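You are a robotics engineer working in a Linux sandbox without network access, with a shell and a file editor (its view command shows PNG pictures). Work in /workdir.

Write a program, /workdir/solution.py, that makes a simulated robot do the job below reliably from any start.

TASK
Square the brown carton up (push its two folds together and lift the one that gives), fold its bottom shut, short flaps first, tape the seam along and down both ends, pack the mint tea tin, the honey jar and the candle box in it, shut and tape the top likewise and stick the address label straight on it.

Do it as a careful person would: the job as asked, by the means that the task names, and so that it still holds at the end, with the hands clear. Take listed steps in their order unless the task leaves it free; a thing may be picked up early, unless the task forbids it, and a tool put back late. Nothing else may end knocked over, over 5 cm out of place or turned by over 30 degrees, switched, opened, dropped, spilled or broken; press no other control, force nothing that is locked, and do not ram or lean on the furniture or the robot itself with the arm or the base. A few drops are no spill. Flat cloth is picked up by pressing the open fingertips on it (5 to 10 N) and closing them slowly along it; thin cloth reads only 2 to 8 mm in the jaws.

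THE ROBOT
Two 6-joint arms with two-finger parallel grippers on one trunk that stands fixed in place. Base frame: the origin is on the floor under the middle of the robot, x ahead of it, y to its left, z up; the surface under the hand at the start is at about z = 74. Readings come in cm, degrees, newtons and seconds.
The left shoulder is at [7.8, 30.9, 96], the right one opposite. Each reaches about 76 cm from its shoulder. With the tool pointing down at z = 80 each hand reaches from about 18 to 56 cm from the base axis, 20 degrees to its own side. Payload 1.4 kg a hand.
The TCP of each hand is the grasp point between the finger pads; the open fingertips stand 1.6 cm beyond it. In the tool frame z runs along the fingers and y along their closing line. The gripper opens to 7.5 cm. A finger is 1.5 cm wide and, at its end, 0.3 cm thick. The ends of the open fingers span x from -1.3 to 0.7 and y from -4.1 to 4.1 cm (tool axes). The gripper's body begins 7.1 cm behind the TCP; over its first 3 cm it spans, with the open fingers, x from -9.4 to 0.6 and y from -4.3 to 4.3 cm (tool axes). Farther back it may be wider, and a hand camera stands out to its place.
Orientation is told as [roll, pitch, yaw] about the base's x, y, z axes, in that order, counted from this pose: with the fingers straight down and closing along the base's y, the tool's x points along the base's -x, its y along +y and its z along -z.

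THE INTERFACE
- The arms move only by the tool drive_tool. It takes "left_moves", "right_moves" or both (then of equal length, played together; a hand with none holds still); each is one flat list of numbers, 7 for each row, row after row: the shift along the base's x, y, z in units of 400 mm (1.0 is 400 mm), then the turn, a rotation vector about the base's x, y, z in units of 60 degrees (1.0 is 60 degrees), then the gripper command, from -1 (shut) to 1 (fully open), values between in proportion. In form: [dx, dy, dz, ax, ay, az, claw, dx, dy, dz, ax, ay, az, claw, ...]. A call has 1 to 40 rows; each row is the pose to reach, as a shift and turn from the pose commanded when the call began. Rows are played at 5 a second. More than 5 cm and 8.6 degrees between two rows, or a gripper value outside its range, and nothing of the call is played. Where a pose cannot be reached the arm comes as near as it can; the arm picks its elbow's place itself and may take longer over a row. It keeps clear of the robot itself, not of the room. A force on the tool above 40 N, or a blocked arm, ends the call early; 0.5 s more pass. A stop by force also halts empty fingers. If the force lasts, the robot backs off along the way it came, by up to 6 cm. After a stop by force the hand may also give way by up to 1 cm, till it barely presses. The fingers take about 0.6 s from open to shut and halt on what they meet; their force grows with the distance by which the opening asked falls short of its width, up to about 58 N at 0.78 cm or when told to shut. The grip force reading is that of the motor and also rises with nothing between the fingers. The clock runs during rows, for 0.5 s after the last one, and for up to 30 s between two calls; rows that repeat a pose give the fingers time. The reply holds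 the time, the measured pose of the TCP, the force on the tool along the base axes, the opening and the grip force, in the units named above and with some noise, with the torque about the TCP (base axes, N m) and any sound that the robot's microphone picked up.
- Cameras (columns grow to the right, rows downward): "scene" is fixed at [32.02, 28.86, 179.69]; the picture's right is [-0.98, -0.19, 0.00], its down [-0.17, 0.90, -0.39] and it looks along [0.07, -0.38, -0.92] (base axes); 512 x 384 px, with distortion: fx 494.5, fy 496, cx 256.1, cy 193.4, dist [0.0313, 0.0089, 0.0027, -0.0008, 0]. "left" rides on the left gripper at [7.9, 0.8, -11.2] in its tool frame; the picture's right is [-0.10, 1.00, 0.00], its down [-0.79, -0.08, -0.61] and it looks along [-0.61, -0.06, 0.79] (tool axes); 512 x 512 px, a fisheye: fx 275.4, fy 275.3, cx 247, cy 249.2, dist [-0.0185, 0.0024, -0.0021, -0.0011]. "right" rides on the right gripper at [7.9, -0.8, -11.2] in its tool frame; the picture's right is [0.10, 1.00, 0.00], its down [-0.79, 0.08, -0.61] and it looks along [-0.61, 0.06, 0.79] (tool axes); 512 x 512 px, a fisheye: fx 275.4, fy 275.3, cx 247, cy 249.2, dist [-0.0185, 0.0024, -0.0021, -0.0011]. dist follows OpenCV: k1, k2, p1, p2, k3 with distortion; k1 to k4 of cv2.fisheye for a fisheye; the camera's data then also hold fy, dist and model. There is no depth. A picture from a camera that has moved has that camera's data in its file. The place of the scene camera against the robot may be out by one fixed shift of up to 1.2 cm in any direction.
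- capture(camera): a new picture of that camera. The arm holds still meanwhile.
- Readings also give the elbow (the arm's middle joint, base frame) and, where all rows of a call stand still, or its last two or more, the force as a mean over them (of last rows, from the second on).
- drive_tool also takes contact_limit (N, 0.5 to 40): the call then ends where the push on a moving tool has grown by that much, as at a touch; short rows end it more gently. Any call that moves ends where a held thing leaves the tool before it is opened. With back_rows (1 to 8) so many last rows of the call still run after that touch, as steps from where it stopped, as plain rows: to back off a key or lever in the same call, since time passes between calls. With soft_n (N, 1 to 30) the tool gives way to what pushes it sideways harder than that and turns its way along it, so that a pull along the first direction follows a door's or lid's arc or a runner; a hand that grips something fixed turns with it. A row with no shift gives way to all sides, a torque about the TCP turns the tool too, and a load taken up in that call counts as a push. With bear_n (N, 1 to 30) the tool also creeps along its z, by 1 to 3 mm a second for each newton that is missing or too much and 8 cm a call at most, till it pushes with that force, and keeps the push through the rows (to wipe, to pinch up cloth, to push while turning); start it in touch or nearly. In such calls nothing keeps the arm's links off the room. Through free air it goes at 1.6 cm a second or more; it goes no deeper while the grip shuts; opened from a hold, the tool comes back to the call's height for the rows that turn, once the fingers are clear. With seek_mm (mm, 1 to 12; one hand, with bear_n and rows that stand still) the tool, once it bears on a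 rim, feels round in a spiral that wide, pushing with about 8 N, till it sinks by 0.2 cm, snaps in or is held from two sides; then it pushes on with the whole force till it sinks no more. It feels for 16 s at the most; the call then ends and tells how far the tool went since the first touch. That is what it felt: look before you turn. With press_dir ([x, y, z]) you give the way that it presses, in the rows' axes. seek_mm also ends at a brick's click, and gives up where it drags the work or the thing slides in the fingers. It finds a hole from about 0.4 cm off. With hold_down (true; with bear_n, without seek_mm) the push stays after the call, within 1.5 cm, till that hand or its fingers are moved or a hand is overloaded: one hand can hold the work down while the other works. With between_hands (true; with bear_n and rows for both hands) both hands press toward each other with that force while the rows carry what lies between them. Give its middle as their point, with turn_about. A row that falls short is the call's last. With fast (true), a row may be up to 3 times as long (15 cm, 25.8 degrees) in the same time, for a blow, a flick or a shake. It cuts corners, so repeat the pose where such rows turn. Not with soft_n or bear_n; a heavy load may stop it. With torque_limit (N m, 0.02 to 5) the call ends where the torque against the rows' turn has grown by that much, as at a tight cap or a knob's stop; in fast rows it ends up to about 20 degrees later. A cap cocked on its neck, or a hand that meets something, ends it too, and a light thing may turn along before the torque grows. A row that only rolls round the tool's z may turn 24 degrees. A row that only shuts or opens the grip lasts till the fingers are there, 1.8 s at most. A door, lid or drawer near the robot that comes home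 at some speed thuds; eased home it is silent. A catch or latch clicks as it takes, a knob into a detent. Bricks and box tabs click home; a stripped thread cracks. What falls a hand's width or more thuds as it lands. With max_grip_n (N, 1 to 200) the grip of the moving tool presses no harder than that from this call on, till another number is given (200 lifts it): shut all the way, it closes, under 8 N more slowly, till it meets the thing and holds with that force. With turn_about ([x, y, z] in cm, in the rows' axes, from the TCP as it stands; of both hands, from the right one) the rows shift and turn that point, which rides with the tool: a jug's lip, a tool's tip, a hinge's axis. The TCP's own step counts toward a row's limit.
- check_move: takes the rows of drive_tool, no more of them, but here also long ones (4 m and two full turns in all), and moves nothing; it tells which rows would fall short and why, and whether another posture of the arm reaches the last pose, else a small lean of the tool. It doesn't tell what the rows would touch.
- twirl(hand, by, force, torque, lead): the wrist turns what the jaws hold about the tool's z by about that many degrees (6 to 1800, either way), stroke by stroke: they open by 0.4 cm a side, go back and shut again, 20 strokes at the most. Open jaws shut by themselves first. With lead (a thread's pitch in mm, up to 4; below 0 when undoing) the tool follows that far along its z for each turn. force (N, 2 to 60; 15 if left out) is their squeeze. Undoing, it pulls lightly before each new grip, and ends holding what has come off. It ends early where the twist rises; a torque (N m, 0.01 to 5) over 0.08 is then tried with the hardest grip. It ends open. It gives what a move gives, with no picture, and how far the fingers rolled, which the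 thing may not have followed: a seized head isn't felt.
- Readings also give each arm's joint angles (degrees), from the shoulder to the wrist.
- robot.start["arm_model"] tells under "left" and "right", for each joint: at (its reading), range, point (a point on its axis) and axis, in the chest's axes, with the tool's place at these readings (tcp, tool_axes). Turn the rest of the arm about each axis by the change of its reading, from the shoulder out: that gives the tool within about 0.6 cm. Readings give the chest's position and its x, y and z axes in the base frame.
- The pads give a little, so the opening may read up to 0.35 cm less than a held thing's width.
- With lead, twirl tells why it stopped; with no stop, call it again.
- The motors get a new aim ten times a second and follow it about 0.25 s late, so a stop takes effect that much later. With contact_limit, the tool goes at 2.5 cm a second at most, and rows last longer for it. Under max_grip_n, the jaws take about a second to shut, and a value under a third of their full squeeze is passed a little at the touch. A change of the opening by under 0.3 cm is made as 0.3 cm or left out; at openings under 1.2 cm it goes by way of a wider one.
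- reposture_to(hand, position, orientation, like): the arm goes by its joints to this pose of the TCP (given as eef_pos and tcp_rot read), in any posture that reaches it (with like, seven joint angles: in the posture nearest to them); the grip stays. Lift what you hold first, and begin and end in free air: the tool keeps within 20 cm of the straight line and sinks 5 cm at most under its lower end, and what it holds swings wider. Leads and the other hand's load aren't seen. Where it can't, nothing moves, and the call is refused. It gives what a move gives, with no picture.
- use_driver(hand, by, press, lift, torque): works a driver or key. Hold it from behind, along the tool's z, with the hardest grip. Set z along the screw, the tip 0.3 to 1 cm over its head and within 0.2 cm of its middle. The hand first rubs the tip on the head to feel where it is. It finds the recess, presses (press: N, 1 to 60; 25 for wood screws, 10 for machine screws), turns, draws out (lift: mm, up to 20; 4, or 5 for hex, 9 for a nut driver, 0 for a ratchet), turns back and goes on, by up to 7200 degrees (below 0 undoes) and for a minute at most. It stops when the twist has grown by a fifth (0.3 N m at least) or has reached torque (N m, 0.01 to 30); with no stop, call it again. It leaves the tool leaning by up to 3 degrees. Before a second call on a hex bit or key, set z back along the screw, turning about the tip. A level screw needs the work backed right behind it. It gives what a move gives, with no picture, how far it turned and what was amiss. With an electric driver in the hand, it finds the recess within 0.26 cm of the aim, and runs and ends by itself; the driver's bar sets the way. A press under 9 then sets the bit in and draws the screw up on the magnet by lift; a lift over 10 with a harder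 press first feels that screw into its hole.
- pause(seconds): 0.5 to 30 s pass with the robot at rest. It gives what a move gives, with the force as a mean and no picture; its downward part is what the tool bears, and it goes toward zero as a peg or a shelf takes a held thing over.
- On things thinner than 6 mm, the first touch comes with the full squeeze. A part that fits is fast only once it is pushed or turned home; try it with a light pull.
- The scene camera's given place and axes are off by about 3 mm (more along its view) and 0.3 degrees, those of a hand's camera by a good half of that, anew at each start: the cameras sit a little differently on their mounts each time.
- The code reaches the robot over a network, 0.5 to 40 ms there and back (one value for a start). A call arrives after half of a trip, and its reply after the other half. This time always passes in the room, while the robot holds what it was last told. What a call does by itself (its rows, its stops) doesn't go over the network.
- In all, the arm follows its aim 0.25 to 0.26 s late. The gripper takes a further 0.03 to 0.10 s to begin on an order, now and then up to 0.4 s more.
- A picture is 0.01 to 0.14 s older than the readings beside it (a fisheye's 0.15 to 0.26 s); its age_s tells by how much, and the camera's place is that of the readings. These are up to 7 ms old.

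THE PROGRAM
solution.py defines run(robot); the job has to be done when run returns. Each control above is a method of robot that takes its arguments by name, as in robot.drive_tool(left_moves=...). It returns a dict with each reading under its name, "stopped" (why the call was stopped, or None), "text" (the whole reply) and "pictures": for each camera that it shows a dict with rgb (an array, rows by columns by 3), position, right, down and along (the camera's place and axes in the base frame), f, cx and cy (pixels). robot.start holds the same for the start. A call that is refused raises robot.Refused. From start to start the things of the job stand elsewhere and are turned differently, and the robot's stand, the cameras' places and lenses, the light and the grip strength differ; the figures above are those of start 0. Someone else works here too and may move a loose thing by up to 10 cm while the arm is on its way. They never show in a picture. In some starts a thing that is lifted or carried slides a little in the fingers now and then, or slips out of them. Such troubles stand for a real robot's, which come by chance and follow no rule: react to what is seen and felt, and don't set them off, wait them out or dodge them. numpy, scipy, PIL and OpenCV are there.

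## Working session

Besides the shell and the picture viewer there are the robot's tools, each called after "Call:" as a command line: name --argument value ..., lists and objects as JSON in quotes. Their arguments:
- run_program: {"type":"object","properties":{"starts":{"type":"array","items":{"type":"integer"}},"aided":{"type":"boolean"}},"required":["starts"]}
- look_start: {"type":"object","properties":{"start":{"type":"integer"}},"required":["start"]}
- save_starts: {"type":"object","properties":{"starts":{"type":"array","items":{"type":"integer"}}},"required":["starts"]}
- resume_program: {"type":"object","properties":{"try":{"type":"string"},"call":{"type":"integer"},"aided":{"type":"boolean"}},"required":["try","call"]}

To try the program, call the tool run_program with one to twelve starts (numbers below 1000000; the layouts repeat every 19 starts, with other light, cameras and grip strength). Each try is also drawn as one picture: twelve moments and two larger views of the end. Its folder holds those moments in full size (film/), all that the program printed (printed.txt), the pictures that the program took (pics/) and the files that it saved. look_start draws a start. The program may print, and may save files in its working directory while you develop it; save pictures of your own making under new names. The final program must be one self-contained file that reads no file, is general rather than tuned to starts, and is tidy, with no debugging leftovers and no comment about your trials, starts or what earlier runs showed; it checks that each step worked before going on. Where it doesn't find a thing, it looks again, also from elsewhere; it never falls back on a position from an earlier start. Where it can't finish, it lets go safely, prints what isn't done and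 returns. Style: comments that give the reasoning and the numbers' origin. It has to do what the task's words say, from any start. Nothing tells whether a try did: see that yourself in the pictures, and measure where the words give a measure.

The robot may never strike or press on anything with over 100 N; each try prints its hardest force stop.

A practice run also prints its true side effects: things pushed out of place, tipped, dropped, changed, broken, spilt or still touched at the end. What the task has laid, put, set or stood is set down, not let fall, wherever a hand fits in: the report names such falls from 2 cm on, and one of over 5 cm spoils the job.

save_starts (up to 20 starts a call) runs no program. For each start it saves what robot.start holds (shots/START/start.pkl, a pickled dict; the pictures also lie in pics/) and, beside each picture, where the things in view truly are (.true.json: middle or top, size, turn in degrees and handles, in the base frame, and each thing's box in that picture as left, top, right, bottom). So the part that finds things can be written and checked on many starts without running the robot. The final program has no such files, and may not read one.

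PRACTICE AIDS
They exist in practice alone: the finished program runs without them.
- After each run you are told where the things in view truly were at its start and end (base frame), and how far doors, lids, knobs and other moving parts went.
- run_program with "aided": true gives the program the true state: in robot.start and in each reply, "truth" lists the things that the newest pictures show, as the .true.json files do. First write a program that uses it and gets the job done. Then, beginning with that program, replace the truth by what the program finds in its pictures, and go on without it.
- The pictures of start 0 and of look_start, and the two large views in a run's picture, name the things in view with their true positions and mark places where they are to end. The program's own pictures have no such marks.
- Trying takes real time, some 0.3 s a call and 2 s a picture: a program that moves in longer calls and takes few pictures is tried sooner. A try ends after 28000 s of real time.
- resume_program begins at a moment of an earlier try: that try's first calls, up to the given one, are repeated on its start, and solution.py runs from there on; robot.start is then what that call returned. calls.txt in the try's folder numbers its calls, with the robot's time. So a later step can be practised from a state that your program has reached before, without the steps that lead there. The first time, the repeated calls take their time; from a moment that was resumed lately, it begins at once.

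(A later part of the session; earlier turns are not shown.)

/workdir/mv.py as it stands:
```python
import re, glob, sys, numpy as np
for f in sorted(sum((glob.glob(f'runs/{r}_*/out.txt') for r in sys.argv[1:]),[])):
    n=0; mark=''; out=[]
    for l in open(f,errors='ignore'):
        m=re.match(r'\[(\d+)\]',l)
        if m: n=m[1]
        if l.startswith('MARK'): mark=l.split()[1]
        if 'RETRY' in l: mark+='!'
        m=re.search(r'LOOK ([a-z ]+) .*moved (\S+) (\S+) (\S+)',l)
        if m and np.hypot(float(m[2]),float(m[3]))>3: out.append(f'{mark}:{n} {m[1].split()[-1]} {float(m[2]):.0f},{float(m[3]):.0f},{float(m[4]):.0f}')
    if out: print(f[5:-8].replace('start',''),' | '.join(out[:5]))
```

Call:
run_program --starts '[1005,1006,1007,1015,1018,1019,1008,1009]' --aided true

```text
start 1005: the program ran to its end; ended at 1610 s after 1643 calls; force stops 0; side effects: none; picture: runs/130_start1005/film.png
truly, at the start (base frame, cm): brown carton middle [49.4, -17.7, 74.2], turned -72.0 degrees; mint tea tin middle [50.4, 8.8, 78.0], turned 177.0 degrees; brown carton inside top [45.4, -19.1, 81.8], turned -72.0 degrees; honey jar middle [43.0, 9.2, 77.8], turned 177.0 degrees; candle box middle [35.6, 9.6, 77.1], turned -93.0 degrees; address label middle [61.5, 13.9, 81.5], turned -84.0 degrees; brown carton front bottom flap middle [41.2, -20.5, 74.2], turned to 0.0 degrees (shut 90.0, open 0.0); brown carton left bottom flap middle [40.5, -17.0, 74.8], turned to 0.0 degrees (shut 90.0, open 0.0); brown carton back bottom flap middle [46.0, -34.7, 75.1], turned to 0.0 degrees (shut 90.0, open 0.0); brown carton left wall middle [48.3, -14.4, 74.8], turned to 2.0 degrees (shut 90.0, open 0.0); brown carton back wall middle [54.2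, -32.0, 75.1], turned to 178.0 degrees (shut 90.0, open 0.0); brown carton left top flap middle [56.1, -11.8, 74.8], turned to 0.0 degrees (shut 90.0, open 0.0); brown carton front top flap middle [57.6, -15.0, 74.2], turned to 0.0 degrees (shut 90.0, open 0.0); brown carton back top flap middle [62.3, -29.2, 75.1], turned to 0.0 degrees (shut 90.0, open 0.0); red tape gun middle [49.1, -50.7, 76.9], turned -1.0 degrees; gift tray middle [43.0, 9.2, 74.7], turned 177.0 degrees
truly, at the end (base frame, cm): brown carton middle [45.8, -14.0, 79.0], turned -56.0 degrees; address label middle [37.3, -19.5, 84.2], turned -147.0 degrees; brown carton back top flap middle [36.6, -21.0, 83.8], turned to 90.1 degrees (shut 90.0, open 0.0); brown carton right top flap middle [43.6, -24.8, 83.0], turned to 96.5 degrees (shut 90.0, open 0.0); brown carton back wall middle [33.4, -23.1, 79.0], turned to 92.4 degrees (shut 90.0, open 0.0); brown carton right wall middle [45.8, -27.8, 79.0], turned to 87.6 degrees (shut 90.0, open 0.0); red tape gun middle [49.0, -51.0, 76.9], turned -1.0 degrees; brown carton front top flap middle [42.6, -16.1, 83.9], turned to 88.5 degrees (shut 90.0, open 0.0); brown carton left top flap middle [35.6, -12.4, 83.4], turned to 89.8 degrees (shut 90.0, open 0.0); brown carton left wall middle [33.3, -9.3, 79.0], turned to 87.6 degrees (shut 90.0, open 0.0); brown carton front bottom flap middle [42.6, -16.1, 74.2], turned to 90.0 degrees (shut 90.0, open 0.0)
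truly, parts that move: brown carton front bottom flap turns from 90 (shut) to 0 (open) degrees: 0 at the start, -55.2 to 90.4 on the way, 90 at the end; brown carton left bottom flap turns from 90 (shut) to 0 (open) degrees: 0 at the start, -2.2 to 150.5 on the way, 89.7 at the end; brown carton back bottom flap turns from 90 (shut) to 0 (open) degrees: 0 at the start, -51 to 90.4 on the way, 90 at the end; brown carton left wall turns from 90 (shut) to 0 (open) degrees: 2 at the start, 2 to 135 on the way, 87.6 at the end; brown carton back wall turns from 90 (shut) to 0 (open) degrees: 178 at the start, 45 to 178 on the way, 92.4 at the end; brown carton left top flap turns from 90 (shut) to 0 (open) degrees: 0 at the start, -62.3 to 106.5 on the way, 89.8 at the end; brown carton front top flap turns from 90 (shut) to 0 (open) degrees: 0 at the start, -55.9 to 90.3 on the way, 88.5 at the end; brown carton back top flap turns from 90 (shut) to 0 (open) degrees: 0 at the start, -72.1 to 90.5 on the way, 90.1 at the end
wall 1781 cpu 95

start 1006: the program ran to its end; ended at 1851 s after 1912 calls; force stops 1, the hardest at 40 N; side effects: none; picture: runs/130_start1006/film.png
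truly, at the start (base frame, cm): brown carton middle [40.7, -8.1, 74.2], turned -85.0 degrees; mint tea tin middle [31.5, 24.4, 78.0], turned -90.0 degrees; brown carton inside top [36.5, -8.5, 81.8], turned -85.0 degrees; honey jar middle [31.5, 17.0, 77.8], turned -90.0 degrees; candle box middle [31.5, 9.6, 77.1], turned 0.0 degrees; address label middle [49.4, 17.0, 81.5], turned -90.0 degrees; brown carton front bottom flap middle [32.1, -8.8, 74.2], turned to 0.0 degrees (shut 90.0, open 0.0); brown carton left bottom flap middle [32.2, -5.3, 74.8], turned to 0.0 degrees (shut 90.0, open 0.0); brown carton back bottom flap middle [33.3, -23.8, 75.1], turned to 0.0 degrees (shut 90.0, open 0.0); brown carton left wall middle [40.4, -4.6, 74.8], turned to 2.0 degrees (shut 90.0, open 0.0); brown carton back wall middle [41.9, -23.1, 75.1], turned to 178.0 degrees (shut 90.0, open 0.0); brown carton left top flap middle [48.7, -4.0, 74.8], turned to 0.0 degrees (shut 90.0, open 0.0); brown carton front top flap middle [49.3, -7.4, 74.2], turned to 0.0 degrees (shut 90.0, open 0.0); brown carton back top flap middle [50.5, -22.4, 75.1], turned to 0.0 degrees (shut 90.0, open 0.0); gift tray middle [31.5, 17.0, 74.7], turned -90.0 degrees; leaflet middle [69.0, -15.0, 87.3], turned -90.0 degrees
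truly, at the end (base frame, cm): brown carton middle [47.6, -15.5, 79.0], turned -58.0 degrees; address label middle [39.2, -21.8, 84.0], turned -149.0 degrees; brown carton back top flap middle [38.1, -22.1, 83.8], turned to 90.2 degrees (shut 90.0, open 0.0); brown carton right top flap middle [45.0, -26.1, 83.2], turned to 92.5 degrees (shut 90.0, open 0.0); brown carton back wall middle [34.9, -24.1, 79.0], turned to 92.4 degrees (shut 90.0, open 0.0); red tape gun middle [40.4, -50.0, 76.9], turned 0.0 degrees; brown carton right wall middle [47.2, -29.3, 79.0], turned to 87.6 degrees (shut 90.0, open 0.0); brown carton front top flap middle [44.4, -17.5, 83.8], turned to 90.2 degrees (shut 90.0, open 0.0); brown carton left top flap middle [37.5, -13.5, 83.4], turned to 89.9 degrees (shut 90.0, open 0.0); gift tray middle [31.5, 17.0, 74.7], turned -90.0 degrees; brown carton left wall middle [35.3, -10.3, 79.0], turned to 87.6 degrees (shut 90.0, open 0.0)
truly, parts that move: brown carton front bottom flap turns from 90 (shut) to 0 (open) degrees: 0 at the start, -51.8 to 90.5 on the way, 90 at the end; brown carton left bottom flap turns from 90 (shut) to 0 (open) degrees: 0 at the start, -3.7 to 155.1 on the way, 89.7 at the end; brown carton back bottom flap turns from 90 (shut) to 0 (open) degrees: 0 at the start, -52.2 to 90.5 on the way, 90 at the end; brown carton left wall turns from 90 (shut) to 0 (open) degrees: 2 at the start, 2 to 135 on the way, 87.6 at the end; brown carton back wall turns from 90 (shut) to 0 (open) degrees: 178 at the start, 45 to 178 on the way, 92.4 at the end; brown carton left top flap turns from 90 (shut) to 0 (open) degrees: 0 at the start, -61.4 to 105 on the way, 89.9 at the end; brown carton front top flap turns from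 90 (shut) to 0 (open) degrees: 0 at the start, -54.9 to 90.2 on the way, 90.2 at the end; brown carton back top flap turns from 90 (shut) to 0 (open) degrees: 0 at the start, -51.4 to 90.4 on the way, 90.2 at the end
wall 2009 cpu 111

start 1007: the program ran to its end; ended at 1535 s after 1594 calls; force stops 0; side effects: none; picture: runs/130_start1007/film.png
truly, at the start (base frame, cm): brown carton middle [40.9, -18.6, 74.2], turned -93.0 degrees; mint tea tin middle [34.6, 16.5, 78.0], turned -92.0 degrees; brown carton inside top [36.7, -18.4, 81.8], turned -93.0 degrees; honey jar middle [34.4, 9.1, 77.8], turned -92.0 degrees; candle box middle [34.1, 1.7, 77.1], turned -2.0 degrees; address label middle [53.9, 17.1, 81.5], turned -107.0 degrees; brown carton left bottom flap middle [32.8, -14.7, 74.8], turned to 0.0 degrees (shut 90.0, open 0.0); brown carton front bottom flap middle [32.3, -18.1, 74.2], turned to 0.0 degrees (shut 90.0, open 0.0); brown carton left wall middle [41.1, -15.1, 74.8], turned to 2.0 degrees (shut 90.0, open 0.0); brown carton back bottom flap middle [31.4, -33.1, 75.1], turned to 0.0 degrees (shut 90.0, open 0.0); brown carton back wall middle [40.0, -33.6, 75.1], turned to 178.0 degrees (shut 90.0, open 0.0); brown carton left top flap middle [49.3, -15.6, 74.8], turned to 0.0 degrees (shut 90.0, open 0.0); brown carton front top flap middle [49.5, -19.1, 74.2], turned to 0.0 degrees (shut 90.0, open 0.0); brown carton back top flap middle [48.6, -34.1, 75.1], turned to 0.0 degrees (shut 90.0, open 0.0); gift tray middle [34.4, 9.1, 74.7], turned -92.0 degrees; red tape gun middle [44.3, -52.2, 76.9], turned -7.0 degrees
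truly, at the end (base frame, cm): brown carton middle [44.2, -15.1, 79.0], turned -57.0 degrees; address label middle [34.6, -20.2, 84.0], turned -146.0 degrees; brown carton back top flap middle [34.9, -21.9, 83.8], turned to 90.2 degrees (shut 90.0, open 0.0); brown carton right top flap middle [41.9, -25.8, 83.0], turned to 96.9 degrees (shut 90.0, open 0.0); brown carton back wall middle [31.7, -24.0, 79.0], turned to 92.3 degrees (shut 90.0, open 0.0); brown carton right wall middle [44.1, -28.9, 79.0], turned to 87.7 degrees (shut 90.0, open 0.0); red tape gun middle [44.6, -52.5, 76.9], turned -7.0 degrees; brown carton front top flap middle [41.0, -17.2, 83.8], turned to 89.9 degrees (shut 90.0, open 0.0); brown carton left top flap middle [34.0, -13.3, 83.4], turned to 89.9 degrees (shut 90.0, open 0.0); brown carton back bottom flap middle [34.9, -21.9, 74.2], turned to 90.0 degrees (shut 90.0, open 0.0); brown carton left wall middle [31.7, -10.2, 79.0], turned to 87.7 degrees (shut 90.0, open 0.0)
truly, parts that move: brown carton left bottom flap turns from 90 (shut) to 0 (open) degrees: 0 at the start, 0 to 153.1 on the way, 89.7 at the end; brown carton front bottom flap turns from 90 (shut) to 0 (open) degrees: 0 at the start, -53.9 to 90.4 on the way, 90 at the end; brown carton left wall turns from 90 (shut) to 0 (open) degrees: 2 at the start, 2 to 135 on the way, 87.7 at the end; brown carton back bottom flap turns from 90 (shut) to 0 (open) degrees: 0 at the start, -51.9 to 90.5 on the way, 90 at the end; brown carton back wall turns from 90 (shut) to 0 (open) degrees: 178 at the start, 45 to 178 on the way, 92.3 at the end; brown carton left top flap turns from 90 (shut) to 0 (open) degrees: 0 at the start, -58.8 to 106.6 on the way, 89.9 at the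 end; brown carton front top flap turns from 90 (shut) to 0 (open) degrees: 0 at the start, -59.8 to 90.3 on the way, 89.9 at the end; brown carton back top flap turns from 90 (shut) to 0 (open) degrees: 0 at the start, -62.9 to 90.5 on the way, 90.2 at the end
wall 1679 cpu 89

start 1015: the program ran to its end; ended at 1489 s after 1560 calls; force stops 0; side effects: none; picture: runs/130_start1015/film.png
truly, at the start (base frame, cm): mint tea tin middle [26.8, 19.5, 78.0], turned -85.0 degrees; brown carton inside top [30.8, -17.6, 81.8], turned -119.0 degrees; honey jar middle [27.4, 12.1, 77.8], turned -85.0 degrees; candle box middle [28.1, 4.8, 77.1], turned 5.0 degrees; address label middle [43.6, 6.5, 81.5], turned -94.0 degrees; gift tray middle [27.4, 12.1, 74.7], turned -85.0 degrees; brown carton back wall middle [27.1, -32.8, 75.1], turned to 178.0 degrees (shut 90.0, open 0.0); brown carton left wall middle [36.2, -16.6, 74.8], turned to 2.0 degrees (shut 90.0, open 0.0); brown carton front bottom flap middle [26.9, -15.5, 74.2], turned to 0.0 degrees (shut 90.0, open 0.0); brown carton back bottom flap middle [19.6, -28.5, 75.1], turned to 0.0 degrees (shut 90.0, open 0.0); brown carton left bottom flap middle [29.0, -12.6, 74.8], turned to 0.0 degrees (shut 90.0, open 0.0); brown carton front top flap middle [42.0, -23.9, 74.2], turned to 0.0 degrees (shut 90.0, open 0.0); brown carton back top flap middle [34.6, -37.0, 75.1], turned to 0.0 degrees (shut 90.0, open 0.0); brown carton left top flap middle [43.4, -20.7, 74.8], turned to 0.0 degrees (shut 90.0, open 0.0); label feeder middle [46.2, 6.4, 77.7], turned -94.0 degrees; red tape gun middle [31.8, -55.0, 76.9], turned 7.0 degrees
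truly, at the end (base frame, cm): brown carton middle [44.4, -15.0, 79.0], turned -57.0 degrees; address label middle [35.9, -20.8, 84.0], turned -148.0 degrees; red tape gun middle [32.0, -54.9, 76.9], turned 7.0 degrees; brown carton back top flap middle [35.1, -21.7, 83.8], turned to 90.2 degrees (shut 90.0, open 0.0); brown carton right top flap middle [42.0, -25.7, 82.6], turned to 101.6 degrees (shut 90.0, open 0.0); brown carton back wall middle [31.9, -23.8, 79.0], turned to 92.5 degrees (shut 90.0, open 0.0); brown carton right wall middle [44.2, -28.8, 79.0], turned to 87.5 degrees (shut 90.0, open 0.0); brown carton front top flap middle [41.2, -17.0, 83.8], turned to 90.2 degrees (shut 90.0, open 0.0); brown carton left top flap middle [34.3, -13.1, 83.4], turned to 89.9 degrees (shut 90.0, open 0.0); brown carton back bottom flap middle [35.1, -21.7, 74.2], turned to 90.0 degrees (shut 90.0, open 0.0); brown carton left wall middle [32.1, -10.0, 79.0], turned to 87.5 degrees (shut 90.0, open 0.0)
truly, parts that move: brown carton back wall turns from 90 (shut) to 0 (open) degrees: 178 at the start, 45 to 178 on the way, 92.5 at the end; brown carton left wall turns from 90 (shut) to 0 (open) degrees: 2 at the start, 2 to 135 on the way, 87.5 at the end; brown carton front bottom flap turns from 90 (shut) to 0 (open) degrees: 0 at the start, -53.4 to 90.6 on the way, 90 at the end; brown carton back bottom flap turns from 90 (shut) to 0 (open) degrees: 0 at the start, -52.8 to 90.6 on the way, 90 at the end; brown carton left bottom flap turns from 90 (shut) to 0 (open) degrees: 0 at the start, 0 to 158.9 on the way, 89.7 at the end; brown carton front top flap turns from 90 (shut) to 0 (open) degrees: 0 at the start, -72.4 to 90.2 on the way, 90.2 at the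 end; brown carton back top flap turns from 90 (shut) to 0 (open) degrees: 0 at the start, -67.4 to 90.6 on the way, 90.2 at the end; brown carton left top flap turns from 90 (shut) to 0 (open) degrees: 0 at the start, -59.8 to 104.5 on the way, 89.9 at the end
wall 1654 cpu 87

start 1018: the program ran to its end; ended at 1475 s after 1540 calls; force stops 0; side effects: none; picture: runs/130_start1018/film.png
truly, at the start (base frame, cm): brown carton middle [33.3, -10.8, 74.2], turned -102.0 degrees; mint tea tin middle [26.4, 31.3, 78.0], turned -98.0 degrees; brown carton inside top [29.2, -9.9, 81.8], turned -102.0 degrees; honey jar middle [25.4, 24.0, 77.8], turned -98.0 degrees; candle box middle [24.5, 16.6, 77.1], turned -8.0 degrees; address label middle [41.7, 19.3, 81.5], turned -65.0 degrees; brown carton left wall middle [34.1, -7.4, 74.8], turned to 2.0 degrees (shut 90.0, open 0.0); label feeder middle [44.1, 20.4, 77.7], turned -65.0 degrees; brown carton left bottom flap middle [26.0, -5.7, 74.8], turned to 0.0 degrees (shut 90.0, open 0.0); brown carton front bottom flap middle [24.9, -9.0, 74.2], turned to 0.0 degrees (shut 90.0, open 0.0); gift tray middle [25.4, 24.0, 74.7], turned -98.0 degrees; brown carton left top flap middle [42.1, -9.1, 74.8], turned to 0.0 degrees (shut 90.0, open 0.0); brown carton front top flap middle [41.8, -12.6, 74.2], turned to 0.0 degrees (shut 90.0, open 0.0); brown carton back wall middle [30.2, -25.5, 75.1], turned to 178.0 degrees (shut 90.0, open 0.0); brown carton back bottom flap middle [21.8, -23.7, 75.1], turned to 0.0 degrees (shut 90.0, open 0.0); brown carton back top flap middle [38.6, -27.3, 75.1], turned to 0.0 degrees (shut 90.0, open 0.0)
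truly, at the end (base frame, cm): brown carton middle [45.4, -15.4, 79.0], turned -58.0 degrees; address label middle [36.1, -20.4, 84.0], turned -148.0 degrees; red tape gun middle [35.0, -48.2, 76.9], turned 16.0 degrees; brown carton back top flap middle [35.9, -22.1, 83.8], turned to 90.2 degrees (shut 90.0, open 0.0); brown carton right top flap middle [42.9, -26.2, 82.8], turned to 99.7 degrees (shut 90.0, open 0.0); brown carton back wall middle [32.7, -24.2, 79.0], turned to 92.5 degrees (shut 90.0, open 0.0); brown carton right wall middle [45.0, -29.3, 79.0], turned to 87.5 degrees (shut 90.0, open 0.0); gift tray middle [25.5, 24.0, 74.7], turned -98.0 degrees; brown carton front top flap middle [42.1, -17.5, 83.8], turned to 90.0 degrees (shut 90.0, open 0.0); brown carton left top flap middle [35.2, -13.5, 83.4], turned to 89.9 degrees (shut 90.0, open 0.0); brown carton back bottom flap middle [35.9, -22.1, 74.2], turned to 90.0 degrees (shut 90.0, open 0.0); label feeder middle [44.1, 20.4, 77.7], turned -65.0 degrees; brown carton left wall middle [33.1, -10.3, 79.0], turned to 87.5 degrees (shut 90.0, open 0.0); brown carton front bottom flap middle [42.1, -17.5, 74.2], turned to 90.0 degrees (shut 90.0, open 0.0); yellow t-shirt middle [51.7, -68.7, 76.3], its own corners (two of the hem, then the upper outer ends) [[53.7, -77.5, 74.2], [59.6, -70.5, 75.5], [60.5, -63.1, 75.1], [41.6, -72.1, 74.1]], the middle of its top edge [55.0, -57.9, 75.4], 24% lying open
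truly, parts that move: brown carton left wall turns from 90 (shut) to 0 (open) degrees: 2 at the start, 2 to 135 on the way, 87.5 at the end; brown carton left bottom flap turns from 90 (shut) to 0 (open) degrees: 0 at the start, -6.1 to 147.7 on the way, 89.7 at the end; brown carton front bottom flap turns from 90 (shut) to 0 (open) degrees: 0 at the start, -50.1 to 90.3 on the way, 90 at the end; brown carton left top flap turns from 90 (shut) to 0 (open) degrees: 0 at the start, -56 to 106.8 on the way, 89.9 at the end; brown carton front top flap turns from 90 (shut) to 0 (open) degrees: 0 at the start, -48.2 to 90 on the way, 90 at the end; brown carton back wall turns from 90 (shut) to 0 (open) degrees: 178 at the start, 45 to 178 on the way, 92.5 at the end; brown carton back bottom flap turns from 90 (shut) to 0 (open) degrees: 0 at the start, -55 to 90.3 on the way, 90 at the end; brown carton back top flap turns from 90 (shut) to 0 (open) degrees: 0 at the start, -62.8 to 90.6 on the way, 90.2 at the end
wall 1666 cpu 86

start 1019: the program ran to its end; ended at 1449 s after 1509 calls; force stops 0; side effects: none; picture: runs/130_start1019/film.png
truly, at the start (base frame, cm): brown carton middle [35.8, -4.8, 74.2], turned -92.0 degrees; mint tea tin middle [32.3, 28.3, 78.0], turned -75.0 degrees; brown carton inside top [31.6, -4.6, 81.8], turned -92.0 degrees; honey jar middle [34.3, 21.2, 77.8], turned -75.0 degrees; candle box middle [36.2, 14.1, 77.1], turned 15.0 degrees; address label middle [49.5, 25.7, 81.5], turned -84.0 degrees; gift tray middle [34.3, 21.2, 74.7], turned -75.0 degrees; brown carton front bottom flap middle [27.1, -4.4, 74.2], turned to 0.0 degrees (shut 90.0, open 0.0); brown carton left bottom flap middle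 [27.7, -0.9, 74.8], turned to 0.0 degrees (shut 90.0, open 0.0); brown carton left wall middle [35.9, -1.3, 74.8], turned to 2.0 degrees (shut 90.0, open 0.0); brown carton back bottom flap middle [26.6, -19.4, 75.1], turned to 0.0 degrees (shut 90.0, open 0.0); label feeder middle [52.1, 26.0, 77.7], turned -84.0 degrees; brown carton back wall middle [35.2, -19.7, 75.1], turned to 178.0 degrees (shut 90.0, open 0.0); brown carton right bottom flap middle [26.8, -22.9, 74.4], turned to -0.0 degrees (shut 90.0, open 0.0); brown carton left top flap middle [44.1, -1.6, 74.8], turned to 0.0 degrees (shut 90.0, open 0.0); brown carton front top flap middle [44.4, -5.1, 74.2], turned to 0.0 degrees (shut 90.0, open 0.0)
truly, at the end (base frame, cm): address label middle [35.4, -20.7, 84.0], turned -143.0 degrees; red tape gun middle [37.8, -43.1, 76.9], turned 23.0 degrees; brown carton back top flap middle [35.3, -21.5, 83.8], turned to 90.3 degrees (shut 90.0, open 0.0); brown carton right top flap middle [42.4, -25.3, 83.0], turned to 96.2 degrees (shut 90.0, open 0.0); brown carton back wall middle [32.2, -23.7, 79.0], turned to 92.1 degrees (shut 90.0, open 0.0); brown carton right wall middle [44.7, -28.3, 79.0], turned to 87.9 degrees (shut 90.0, open 0.0); brown carton front top flap middle [41.4, -16.7, 83.8], turned to 90.3 degrees (shut 90.0, open 0.0); gift tray middle [34.3, 21.2, 74.7], turned -75.0 degrees; label feeder middle [52.1, 26.0, 77.7], turned -84.0 degrees; brown carton front bottom flap middle [41.4, -16.7, 74.2], turned to 90.0 degrees (shut 90.0, open 0.0)
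truly, parts that move: brown carton front bottom flap turns from 90 (shut) to 0 (open) degrees: 0 at the start, -53 to 90.4 on the way, 90 at the end; brown carton left bottom flap turns from 90 (shut) to 0 (open) degrees: 0 at the start, 0 to 155 on the way, 89.7 at the end; brown carton left wall turns from 90 (shut) to 0 (open) degrees: 2 at the start, 2 to 135 on the way, 87.9 at the end; brown carton back bottom flap turns from 90 (shut) to 0 (open) degrees: 0 at the start, -52.9 to 90.5 on the way, 90 at the end; brown carton back wall turns from 90 (shut) to 0 (open) degrees: 178 at the start, 45 to 178 on the way, 92.1 at the end; brown carton right bottom flap turns from 90 (shut) to 0 (open) degrees: -0 at the start, -2.4 to 160.6 on the way, 94.1 at the end; brown carton left top flap turns from 90 (shut) to 0 (open) degrees: 0 at the start, -59.6 to 104.8 on the way, 90 at the end; brown carton front top flap turns from 90 (shut) to 0 (open) degrees: 0 at the start, -58.8 to 90.3 on the way, 90.3 at the end
wall 1595 cpu 83

start 1008: the program ran to its end; ended at 1541 s after 1590 calls; force stops 0; side effects: none; picture: runs/130_start1008/film.png
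truly, at the start (base frame, cm): brown carton middle [33.0, -18.2, 74.2], turned -116.0 degrees; mint tea tin middle [26.2, 20.3, 78.0], turned -75.0 degrees; brown carton inside top [29.2, -16.3, 81.8], turned -116.0 degrees; honey jar middle [28.1, 13.2, 77.8], turned -75.0 degrees; candle box middle [30.0, 6.0, 77.1], turned 15.0 degrees; address label middle [45.9, 7.9, 81.5], turned -99.0 degrees; brown carton front bottom flap middle [25.3, -14.3, 74.2], turned to 0.0 degrees (shut 90.0, open 0.0); brown carton left bottom flap middle [27.2, -11.3, 74.8], turned to 0.0 degrees (shut 90.0, open 0.0); brown carton left wall middle [34.6, -15.0, 74.8], turned to 2.0 degrees (shut 90.0, open 0.0); brown carton back wall middle [26.3, -31.6, 75.1], turned to 178.0 degrees (shut 90.0, open 0.0); brown carton back bottom flap middle [18.6, -27.7, 75.1], turned to 0.0 degrees (shut 90.0, open 0.0); brown carton left top flap middle [42.0, -18.7, 74.8], turned to 0.0 degrees (shut 90.0, open 0.0); brown carton front top flap middle [40.7, -22.0, 74.2], turned to 0.0 degrees (shut 90.0, open 0.0); brown carton back top flap middle [34.1, -35.4, 75.1], turned to 0.0 degrees (shut 90.0, open 0.0); gift tray middle [28.1, 13.2, 74.7], turned -75.0 degrees; label feeder middle [48.5, 7.6, 77.7], turned -99.0 degrees
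truly, at the end (base frame, cm): brown carton middle [44.7, -19.3, 79.0], turned -60.0 degrees; address label middle [35.5, -24.6, 84.1], turned -150.0 degrees; brown carton back top flap middle [34.7, -25.1, 83.8], turned to 90.1 degrees (shut 90.0, open 0.0); brown carton right top flap middle [41.8, -29.5, 83.4], turned to 89.8 degrees (shut 90.0, open 0.0); brown carton back wall middle [31.4, -27.1, 79.0], turned to 89.9 degrees (shut 90.0, open 0.0); brown carton right wall middle [43.7, -32.8, 79.0], turned to 90.1 degrees (shut 90.0, open 0.0); red tape gun middle [35.9, -57.4, 76.9], turned -18.0 degrees; brown carton front top flap middle [41.4, -21.2, 83.8], turned to 89.3 degrees (shut 90.0, open 0.0); brown carton left top flap middle [34.3, -16.8, 83.4], turned to 89.8 degrees (shut 90.0, open 0.0); brown carton left wall middle [32.4, -13.5, 79.0], turned to 90.1 degrees (shut 90.0, open 0.0); gift tray middle [28.1, 13.2, 74.7], turned -75.0 degrees
truly, parts that move: brown carton front bottom flap turns from 90 (shut) to 0 (open) degrees: 0 at the start, -47.7 to 90.4 on the way, 89.8 at the end; brown carton left bottom flap turns from 90 (shut) to 0 (open) degrees: 0 at the start, 0 to 155.7 on the way, 89.7 at the end; brown carton left wall turns from 90 (shut) to 0 (open) degrees: 2 at the start, 2 to 135 on the way, 90.1 at the end; brown carton back wall turns from 90 (shut) to 0 (open) degrees: 178 at the start, 45 to 178 on the way, 89.9 at the end; brown carton back bottom flap turns from 90 (shut) to 0 (open) degrees: 0 at the start, -58.8 to 90.4 on the way, 90 at the end; brown carton left top flap turns from 90 (shut) to 0 (open) degrees: 0 at the start, -60 to 104.9 on the way, 89.8 at the end; brown carton front top flap turns from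 90 (shut) to 0 (open) degrees: 0 at the start, -57.4 to 89.3 on the way, 89.3 at the end; brown carton back top flap turns from 90 (shut) to 0 (open) degrees: 0 at the start, -75.8 to 90.3 on the way, 90.1 at the end
wall 1696 cpu 92

start 1009: the program ran to its end; ended at 1489 s after 1527 calls; force stops 0; side effects: none; picture: runs/130_start1009/film.png
truly, at the start (base frame, cm): brown carton middle [33.2, -12.8, 74.2], turned -94.0 degrees; mint tea tin middle [28.1, 5.7, 78.0], turned 95.0 degrees; brown carton inside top [29.0, -12.5, 81.8], turned -94.0 degrees; honey jar middle [27.5, 13.1, 77.8], turned 95.0 degrees; candle box middle [26.8, 20.5, 77.1], turned -175.0 degrees; address label middle [42.4, 10.8, 81.5], turned -73.0 degrees; brown carton left wall middle [33.5, -9.3, 74.8], turned to 2.0 degrees (shut 90.0, open 0.0); brown carton left bottom flap middle [25.3, -8.7, 74.8], turned to 0.0 degrees (shut 90.0, open 0.0); brown carton front bottom flap middle [24.6, -12.2, 74.2], turned to 0.0 degrees (shut 90.0, open 0.0); brown carton left top flap middle [41.7, -9.9, 74.8], turned to 0.0 degrees (shut 90.0, open 0.0); brown carton front top flap middle [41.8, -13.4, 74.2], turned to 0.0 degrees (shut 90.0, open 0.0); brown carton back wall middle [32.1, -27.8, 75.1], turned to 178.0 degrees (shut 90.0, open 0.0); brown carton back bottom flap middle [23.5, -27.1, 75.1], turned to 0.0 degrees (shut 90.0, open 0.0); gift tray middle [27.5, 13.1, 74.7], turned 95.0 degrees; brown carton back top flap middle [40.7, -28.4, 75.1], turned to 0.0 degrees (shut 90.0, open 0.0); label feeder middle [44.9, 11.6, 77.7], turned -73.0 degrees
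truly, at the end (base frame, cm): brown carton middle [45.0, -15.2, 79.0], turned -56.0 degrees; address label middle [36.6, -20.3, 84.0], turned -146.0 degrees; red tape gun middle [35.3, -52.7, 76.9], turned 11.0 degrees; brown carton back top flap middle [35.7, -22.1, 83.8], turned to 90.2 degrees (shut 90.0, open 0.0); brown carton right top flap middle [42.8, -25.9, 83.0], turned to 95.9 degrees (shut 90.0, open 0.0); brown carton back wall middle [32.6, -24.2, 79.0], turned to 92.3 degrees (shut 90.0, open 0.0); brown carton right wall middle [45.0, -29.0, 79.0], turned to 87.7 degrees (shut 90.0, open 0.0); brown carton front top flap middle [41.8, -17.3, 83.8], turned to 90.0 degrees (shut 90.0, open 0.0); brown carton left top flap middle [34.7, -13.5, 83.4], turned to 89.8 degrees (shut 90.0, open 0.0); brown carton back bottom flap middle [35.7, -22.1, 74.2], turned to 90.0 degrees (shut 90.0, open 0.0); brown carton left wall middle [32.5, -10.4, 79.0], turned to 87.7 degrees (shut 90.0, open 0.0); gift tray middle [27.5, 13.1, 74.7], turned 95.0 degrees
truly, parts that move: brown carton left wall turns from 90 (shut) to 0 (open) degrees: 2 at the start, 2 to 135 on the way, 87.7 at the end; brown carton left bottom flap turns from 90 (shut) to 0 (open) degrees: 0 at the start, 0 to 154.2 on the way, 89.7 at the end; brown carton front bottom flap turns from 90 (shut) to 0 (open) degrees: 0 at the start, -51.6 to 90.4 on the way, 90 at the end; brown carton left top flap turns from 90 (shut) to 0 (open) degrees: 0 at the start, -58.5 to 106.8 on the way, 89.8 at the end; brown carton front top flap turns from 90 (shut) to 0 (open) degrees: 0 at the start, -58.6 to 90 on the way, 90 at the end; brown carton back wall turns from 90 (shut) to 0 (open) degrees: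 178 at the start, 45 to 178 on the way, 92.3 at the end; brown carton back bottom flap turns from 90 (shut) to 0 (open) degrees: 0 at the start, -54.5 to 90.5 on the way, 90 at the end; brown carton back top flap turns from 90 (shut) to 0 (open) degrees: 0 at the start, -60.6 to 90.5 on the way, 90.2 at the end
wall 1643 cpu 83
```

```bash
cd /workdir && cat sm.sh && ./sm.sh 130 | cut -c1-260; python3 hd.py 130; python3 mv.py 130; python3 st.py 130
```

```text
#!/bin/bash
# sm.sh RUN [STARTS]: marks and retries
r=$(printf %03d $1); shift
for d in $(ls -d runs/${r}_start* | sort -V); do s=${d##*start}; if [ $# -gt 0 ] && [[ ! " $* " =~ " $s " ]]; then continue; fi
echo "== $s: $(grep -a "^MARK" $d/out.txt | awk '{printf "%s:%s ", $2, $4}')"
awk '/^\[[0-9]+\]/{n=$1} /^MARK/{m=$2} /RETRY|Error|^NOT DONE/{print "   ", m, n, substr($0, 1, 250)}' $d/out.txt | sed 's/  !! RETRY//; s/hand out of reach, approached as far as the arm can//' | head -${H:-8}
done
== 1005: survey:121 aside:153 open:202 square:282 bottom:557 tape:770 over:844 spread:942 tin:988 jar:1061 candles:1107 top:1323 tape2:1540 label:1579 press:1605 back:1639 
    square [468]  the left hand is held up ['fold_bottom', 'fold_shut', 'push_flaps', 'follow']
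    tin [1008]  stopped in row 5 (right hand): the held thing left the tool; the commanded pose is now the measured one ['<lambda>', 'pack', 'put_in', 'pick_up', 'shift', 'move', 'follow', 'play', 'drive', 'drive']
== 1006: survey:121 aside:155 open:204 square:286 bottom:500 tape:1036 over:1118 spread:1222 tin:1268 jar:1314 candles:1358 top:1566 tape2:1787 label:1834 press:1878 back:1908 
    bottom [522]  stopped in row 5 (right hand): the held thing left the tool; the commanded pose is now the measured one ['<lambda>', 'tape_seam', 'take_gun', 'pick_up', 'shift', 'move', 'follow', 'play', 'drive', 'drive']
    bottom [552]  the right arm cannot reach [ 32. -61.  84.] ['<lambda>', 'tape_seam', 'take_gun', 'pick_up', 'approach', 'bring', 'travel']
    bottom [778]  the carton's left end is not taped ['<lambda>', 'tape_seam', 'check_tape']
    label [1848]  stopped in row 8 (right hand): the force on the tool passed its limit at 40 N (the readings are from after the stop); the commanded pose is now the measured one ['press_label', 'move', 'follow', 'play', 'drive', 'drive']
== 1007: survey:121 aside:151 open:200 square:280 bottom:494 tape:669 over:785 spread:889 tin:929 jar:967 candles:1044 top:1260 tape2:1479 label:1532 press:1556 back:1590 
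== 1008: survey:121 aside:151 open:202 square:282 bottom:494 tape:665 over:777 spread:881 tin:927 jar:985 candles:1060 top:1278 tape2:1493 label:1532 press:1558 back:1586 
== 1009: survey:121 aside:149 open:198 square:274 bottom:490 tape:665 over:739 spread:843 tin:887 jar:933 candles:979 top:1201 tape2:1414 label:1463 press:1489 back:1523 
== 1015: survey:121 aside:151 open:202 square:282 bottom:502 tape:679 over:747 spread:851 tin:897 jar:945 candles:1024 top:1248 tape2:1455 label:1502 press:1526 back:1556 
== 1018: survey:121 aside:151 open:200 square:280 bottom:504 tape:667 over:735 spread:829 tin:871 jar:909 candles:953 top:1212 tape2:1429 label:1478 press:1504 back:1536 
== 1019: survey:121 aside:155 open:204 square:282 bottom:496 tape:661 over:729 spread:829 tin:873 jar:927 candles:971 top:1183 tape2:1402 label:1449 press:1473 back:1505 
130_1005 sr: slid 0.2 Fz 15 push 12 mv 0.2/0 | sr: slid 0.2 Fz 15 push 10 mv 0.2/0 | cl: slid 1.8 Fz 13 push 6 mv 0.0/0 | cr: slid 0.2 Fz 19 push 8 mv 0.0/0
130_1006 sl: slid 0.2 Fz -2 push 8 mv 0.3/0 | sr: slid 0.1 Fz 10 push 11 mv 0.0/0 | cl: slid 0.3 Fz 15 push 7 mv 0.0/0 | cr: slid 0.1 Fz 6 push 8 mv 0.1/0
130_1007 sl: slid 0.3 Fz 2 push 6 mv 0.3/1 | sr: slid 0.2 Fz 12 push 10 mv 0.2/0 | cl: slid 1.4 Fz 13 push 6 mv 0.0/0 | cr: slid 0.1 Fz 15 push 9 mv 0.0/0
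130_1008 sl: slid 0.4 Fz 0 push 7 mv 0.3/1 | sr: slid 0.2 Fz 12 push 10 mv 0.1/0 | cr: slid 0.2 Fz 12 push 10 mv 0.0/0
130_1009 sr: slid 0.1 Fz 12 push 10 mv 0.0/0 | cl: slid 0.9 Fz 13 push 7 mv 0.0/0 | cr: slid 0.1 Fz 10 push 7 mv 0.0/0
130_1015 sl: slid 0.3 Fz -3 push 6 mv 0.3/-1 | sr: slid 0.2 Fz 14 push 11 mv 0.1/0 | cl: slid 1.7 Fz 13 push 6 mv 0.1/0 | cr: slid 0.4 Fz 13 push 9 mv 0.0/0
130_1018 sl: slid 0.3 Fz -3 push 6 mv 0.1/0 | sr: slid 0.1 Fz 13 push 10 mv 0.0/0 | cl: slid 0.1 Fz 19 push 3 mv 0.0/0 | cl: slid 0.6 Fz 19 push 8 mv 0.0/0 | cr: slid 0.1 Fz 13 push 8 mv 0.0/0
130_1019 sl: slid 0.3 Fz 0 push 6 mv 0.1/1 | sr: slid 0.1 Fz 12 push 10 mv 0.0/0 | cl: slid 2.6 Fz 13 push 8 mv 0.1/0 | cr: slid 0.2 Fz 5 push 8 mv 0.0/0
130_1005 over:886 carton 3,2,4
130_1006 bottom!:552 gun -3,-1,-16 | over:1168 carton -4,-2,8
130_1008 candles:1154 carton 2,-2,3
130_1009 tape:704 carton -3,2,4
130_1018 tape:700 carton -4,2,8 | candles:1043 carton 2,-2,-0
lateral T-is: sight, right end, seam>0, seam -1..-6, seam<-8, left air, left press | true v min max on left | first press w | snaps at
130/1005   0.1   0.1   0.1   0.0  -0.1   0.2   0.2 | 0.1 0.2 | 3.0 | (-13 0.6 -0.7 L54)
130/1005   0.1   0.5  -0.1  -0.5  -0.6  -0.2  -0.1 | -0.3 0.1 | 2.9 | (13 0.9 1.2 L123) (-13 -0.1 -0.4 L36) (-16 -0.9 8.9 L60)
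130/1006   0.8   0.8   1.0   0.9  -0.3  -0.8  -1.1 | -1.9 -1.6 | 3.6 | (-13 -0.7 -0.6 L54)
130/1006   0.3  -0.1   0.3   0.2  -0.5  -1.5  -1.5 | -0.7 0.1 | 3.7 | (-13 1.4 -0.1 L54)
130/1007   0.3   0.2   0.5   0.4   0.2   0.3   0.6 | 0.1 0.6 | 2.9 | (-16 1.2 9.4 L60)
130/1007   0.3   0.3   0.0  -0.1  -0.2  -0.7  -0.7 | -1.0 -0.6 | 2.3 | (13 0.5 0.6 L125) (-13 -1.0 -0.8 L37) (-16 -0.2 9.2 L60)
130/1008   0.5   0.4   0.2   0.2  -0.2  -0.1   0.1 | -0.3 0.2 | 3.1 | (-13 0.8 -0.7 L54)
130/1008   0.5   0.7   0.1  -0.1  -0.5  -0.5  -0.2 | -0.4 -0.2 | 2.8 | (13 1.0 0.3 L125) (-13 -0.2 -0.0 L35) (-13 1.4 -0.6 L54)
130/1009   0.4   0.4   0.6   0.7   0.3   0.5   0.7 | 0.6 0.8 | 3.0 | (-13 1.2 -0.5 L55)
130/1009   0.4   0.4   0.5   0.5   0.0   0.4   0.7 | 0.4 0.9 | 2.7 | (13 0.5 0.3 L125) (-13 0.9 -0.5 L35) (-16 -0.1 9.8 L60)
130/1015   0.4   0.2   0.4   0.4   0.2   0.2   0.2 | -0.1 0.2 | 2.9 | (-16 0.8 9.7 L60)
130/1015   0.2   0.2   0.3   0.3   0.2   0.0  -0.0 | -0.3 0.1 | 2.6 | (13 0.5 0.2 L124) (-13 -0.1 -0.2 L35) (-13 0.7 -0.8 L54)
130/1018   0.3   0.3   0.3   0.4   0.2   0.6   0.8 | 0.5 0.8 | 3.2 | (-13 0.8 -0.4 L55)
130/1018   0.4   0.3   0.3   0.2   0.0   0.4   0.7 | 0.4 0.8 | 3.1 | (13 0.5 1.7 L123) (-13 0.8 -1.1 L35) (-13 1.0 -0.9 L54)
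130/1019   0.6   0.4   0.5   0.5   0.2   0.2   0.2 | 0.1 0.4 | 2.7 | (-13 0.4 -0.6 L55)
130/1019   0.4   0.5   0.4   0.3  -0.1   0.1   0.4 | 0.2 0.5 | 2.7 | (13 0.5 0.3 L125) (-13 0.5 -0.4 L36) (-13 1.0 -0.7 L55)
```

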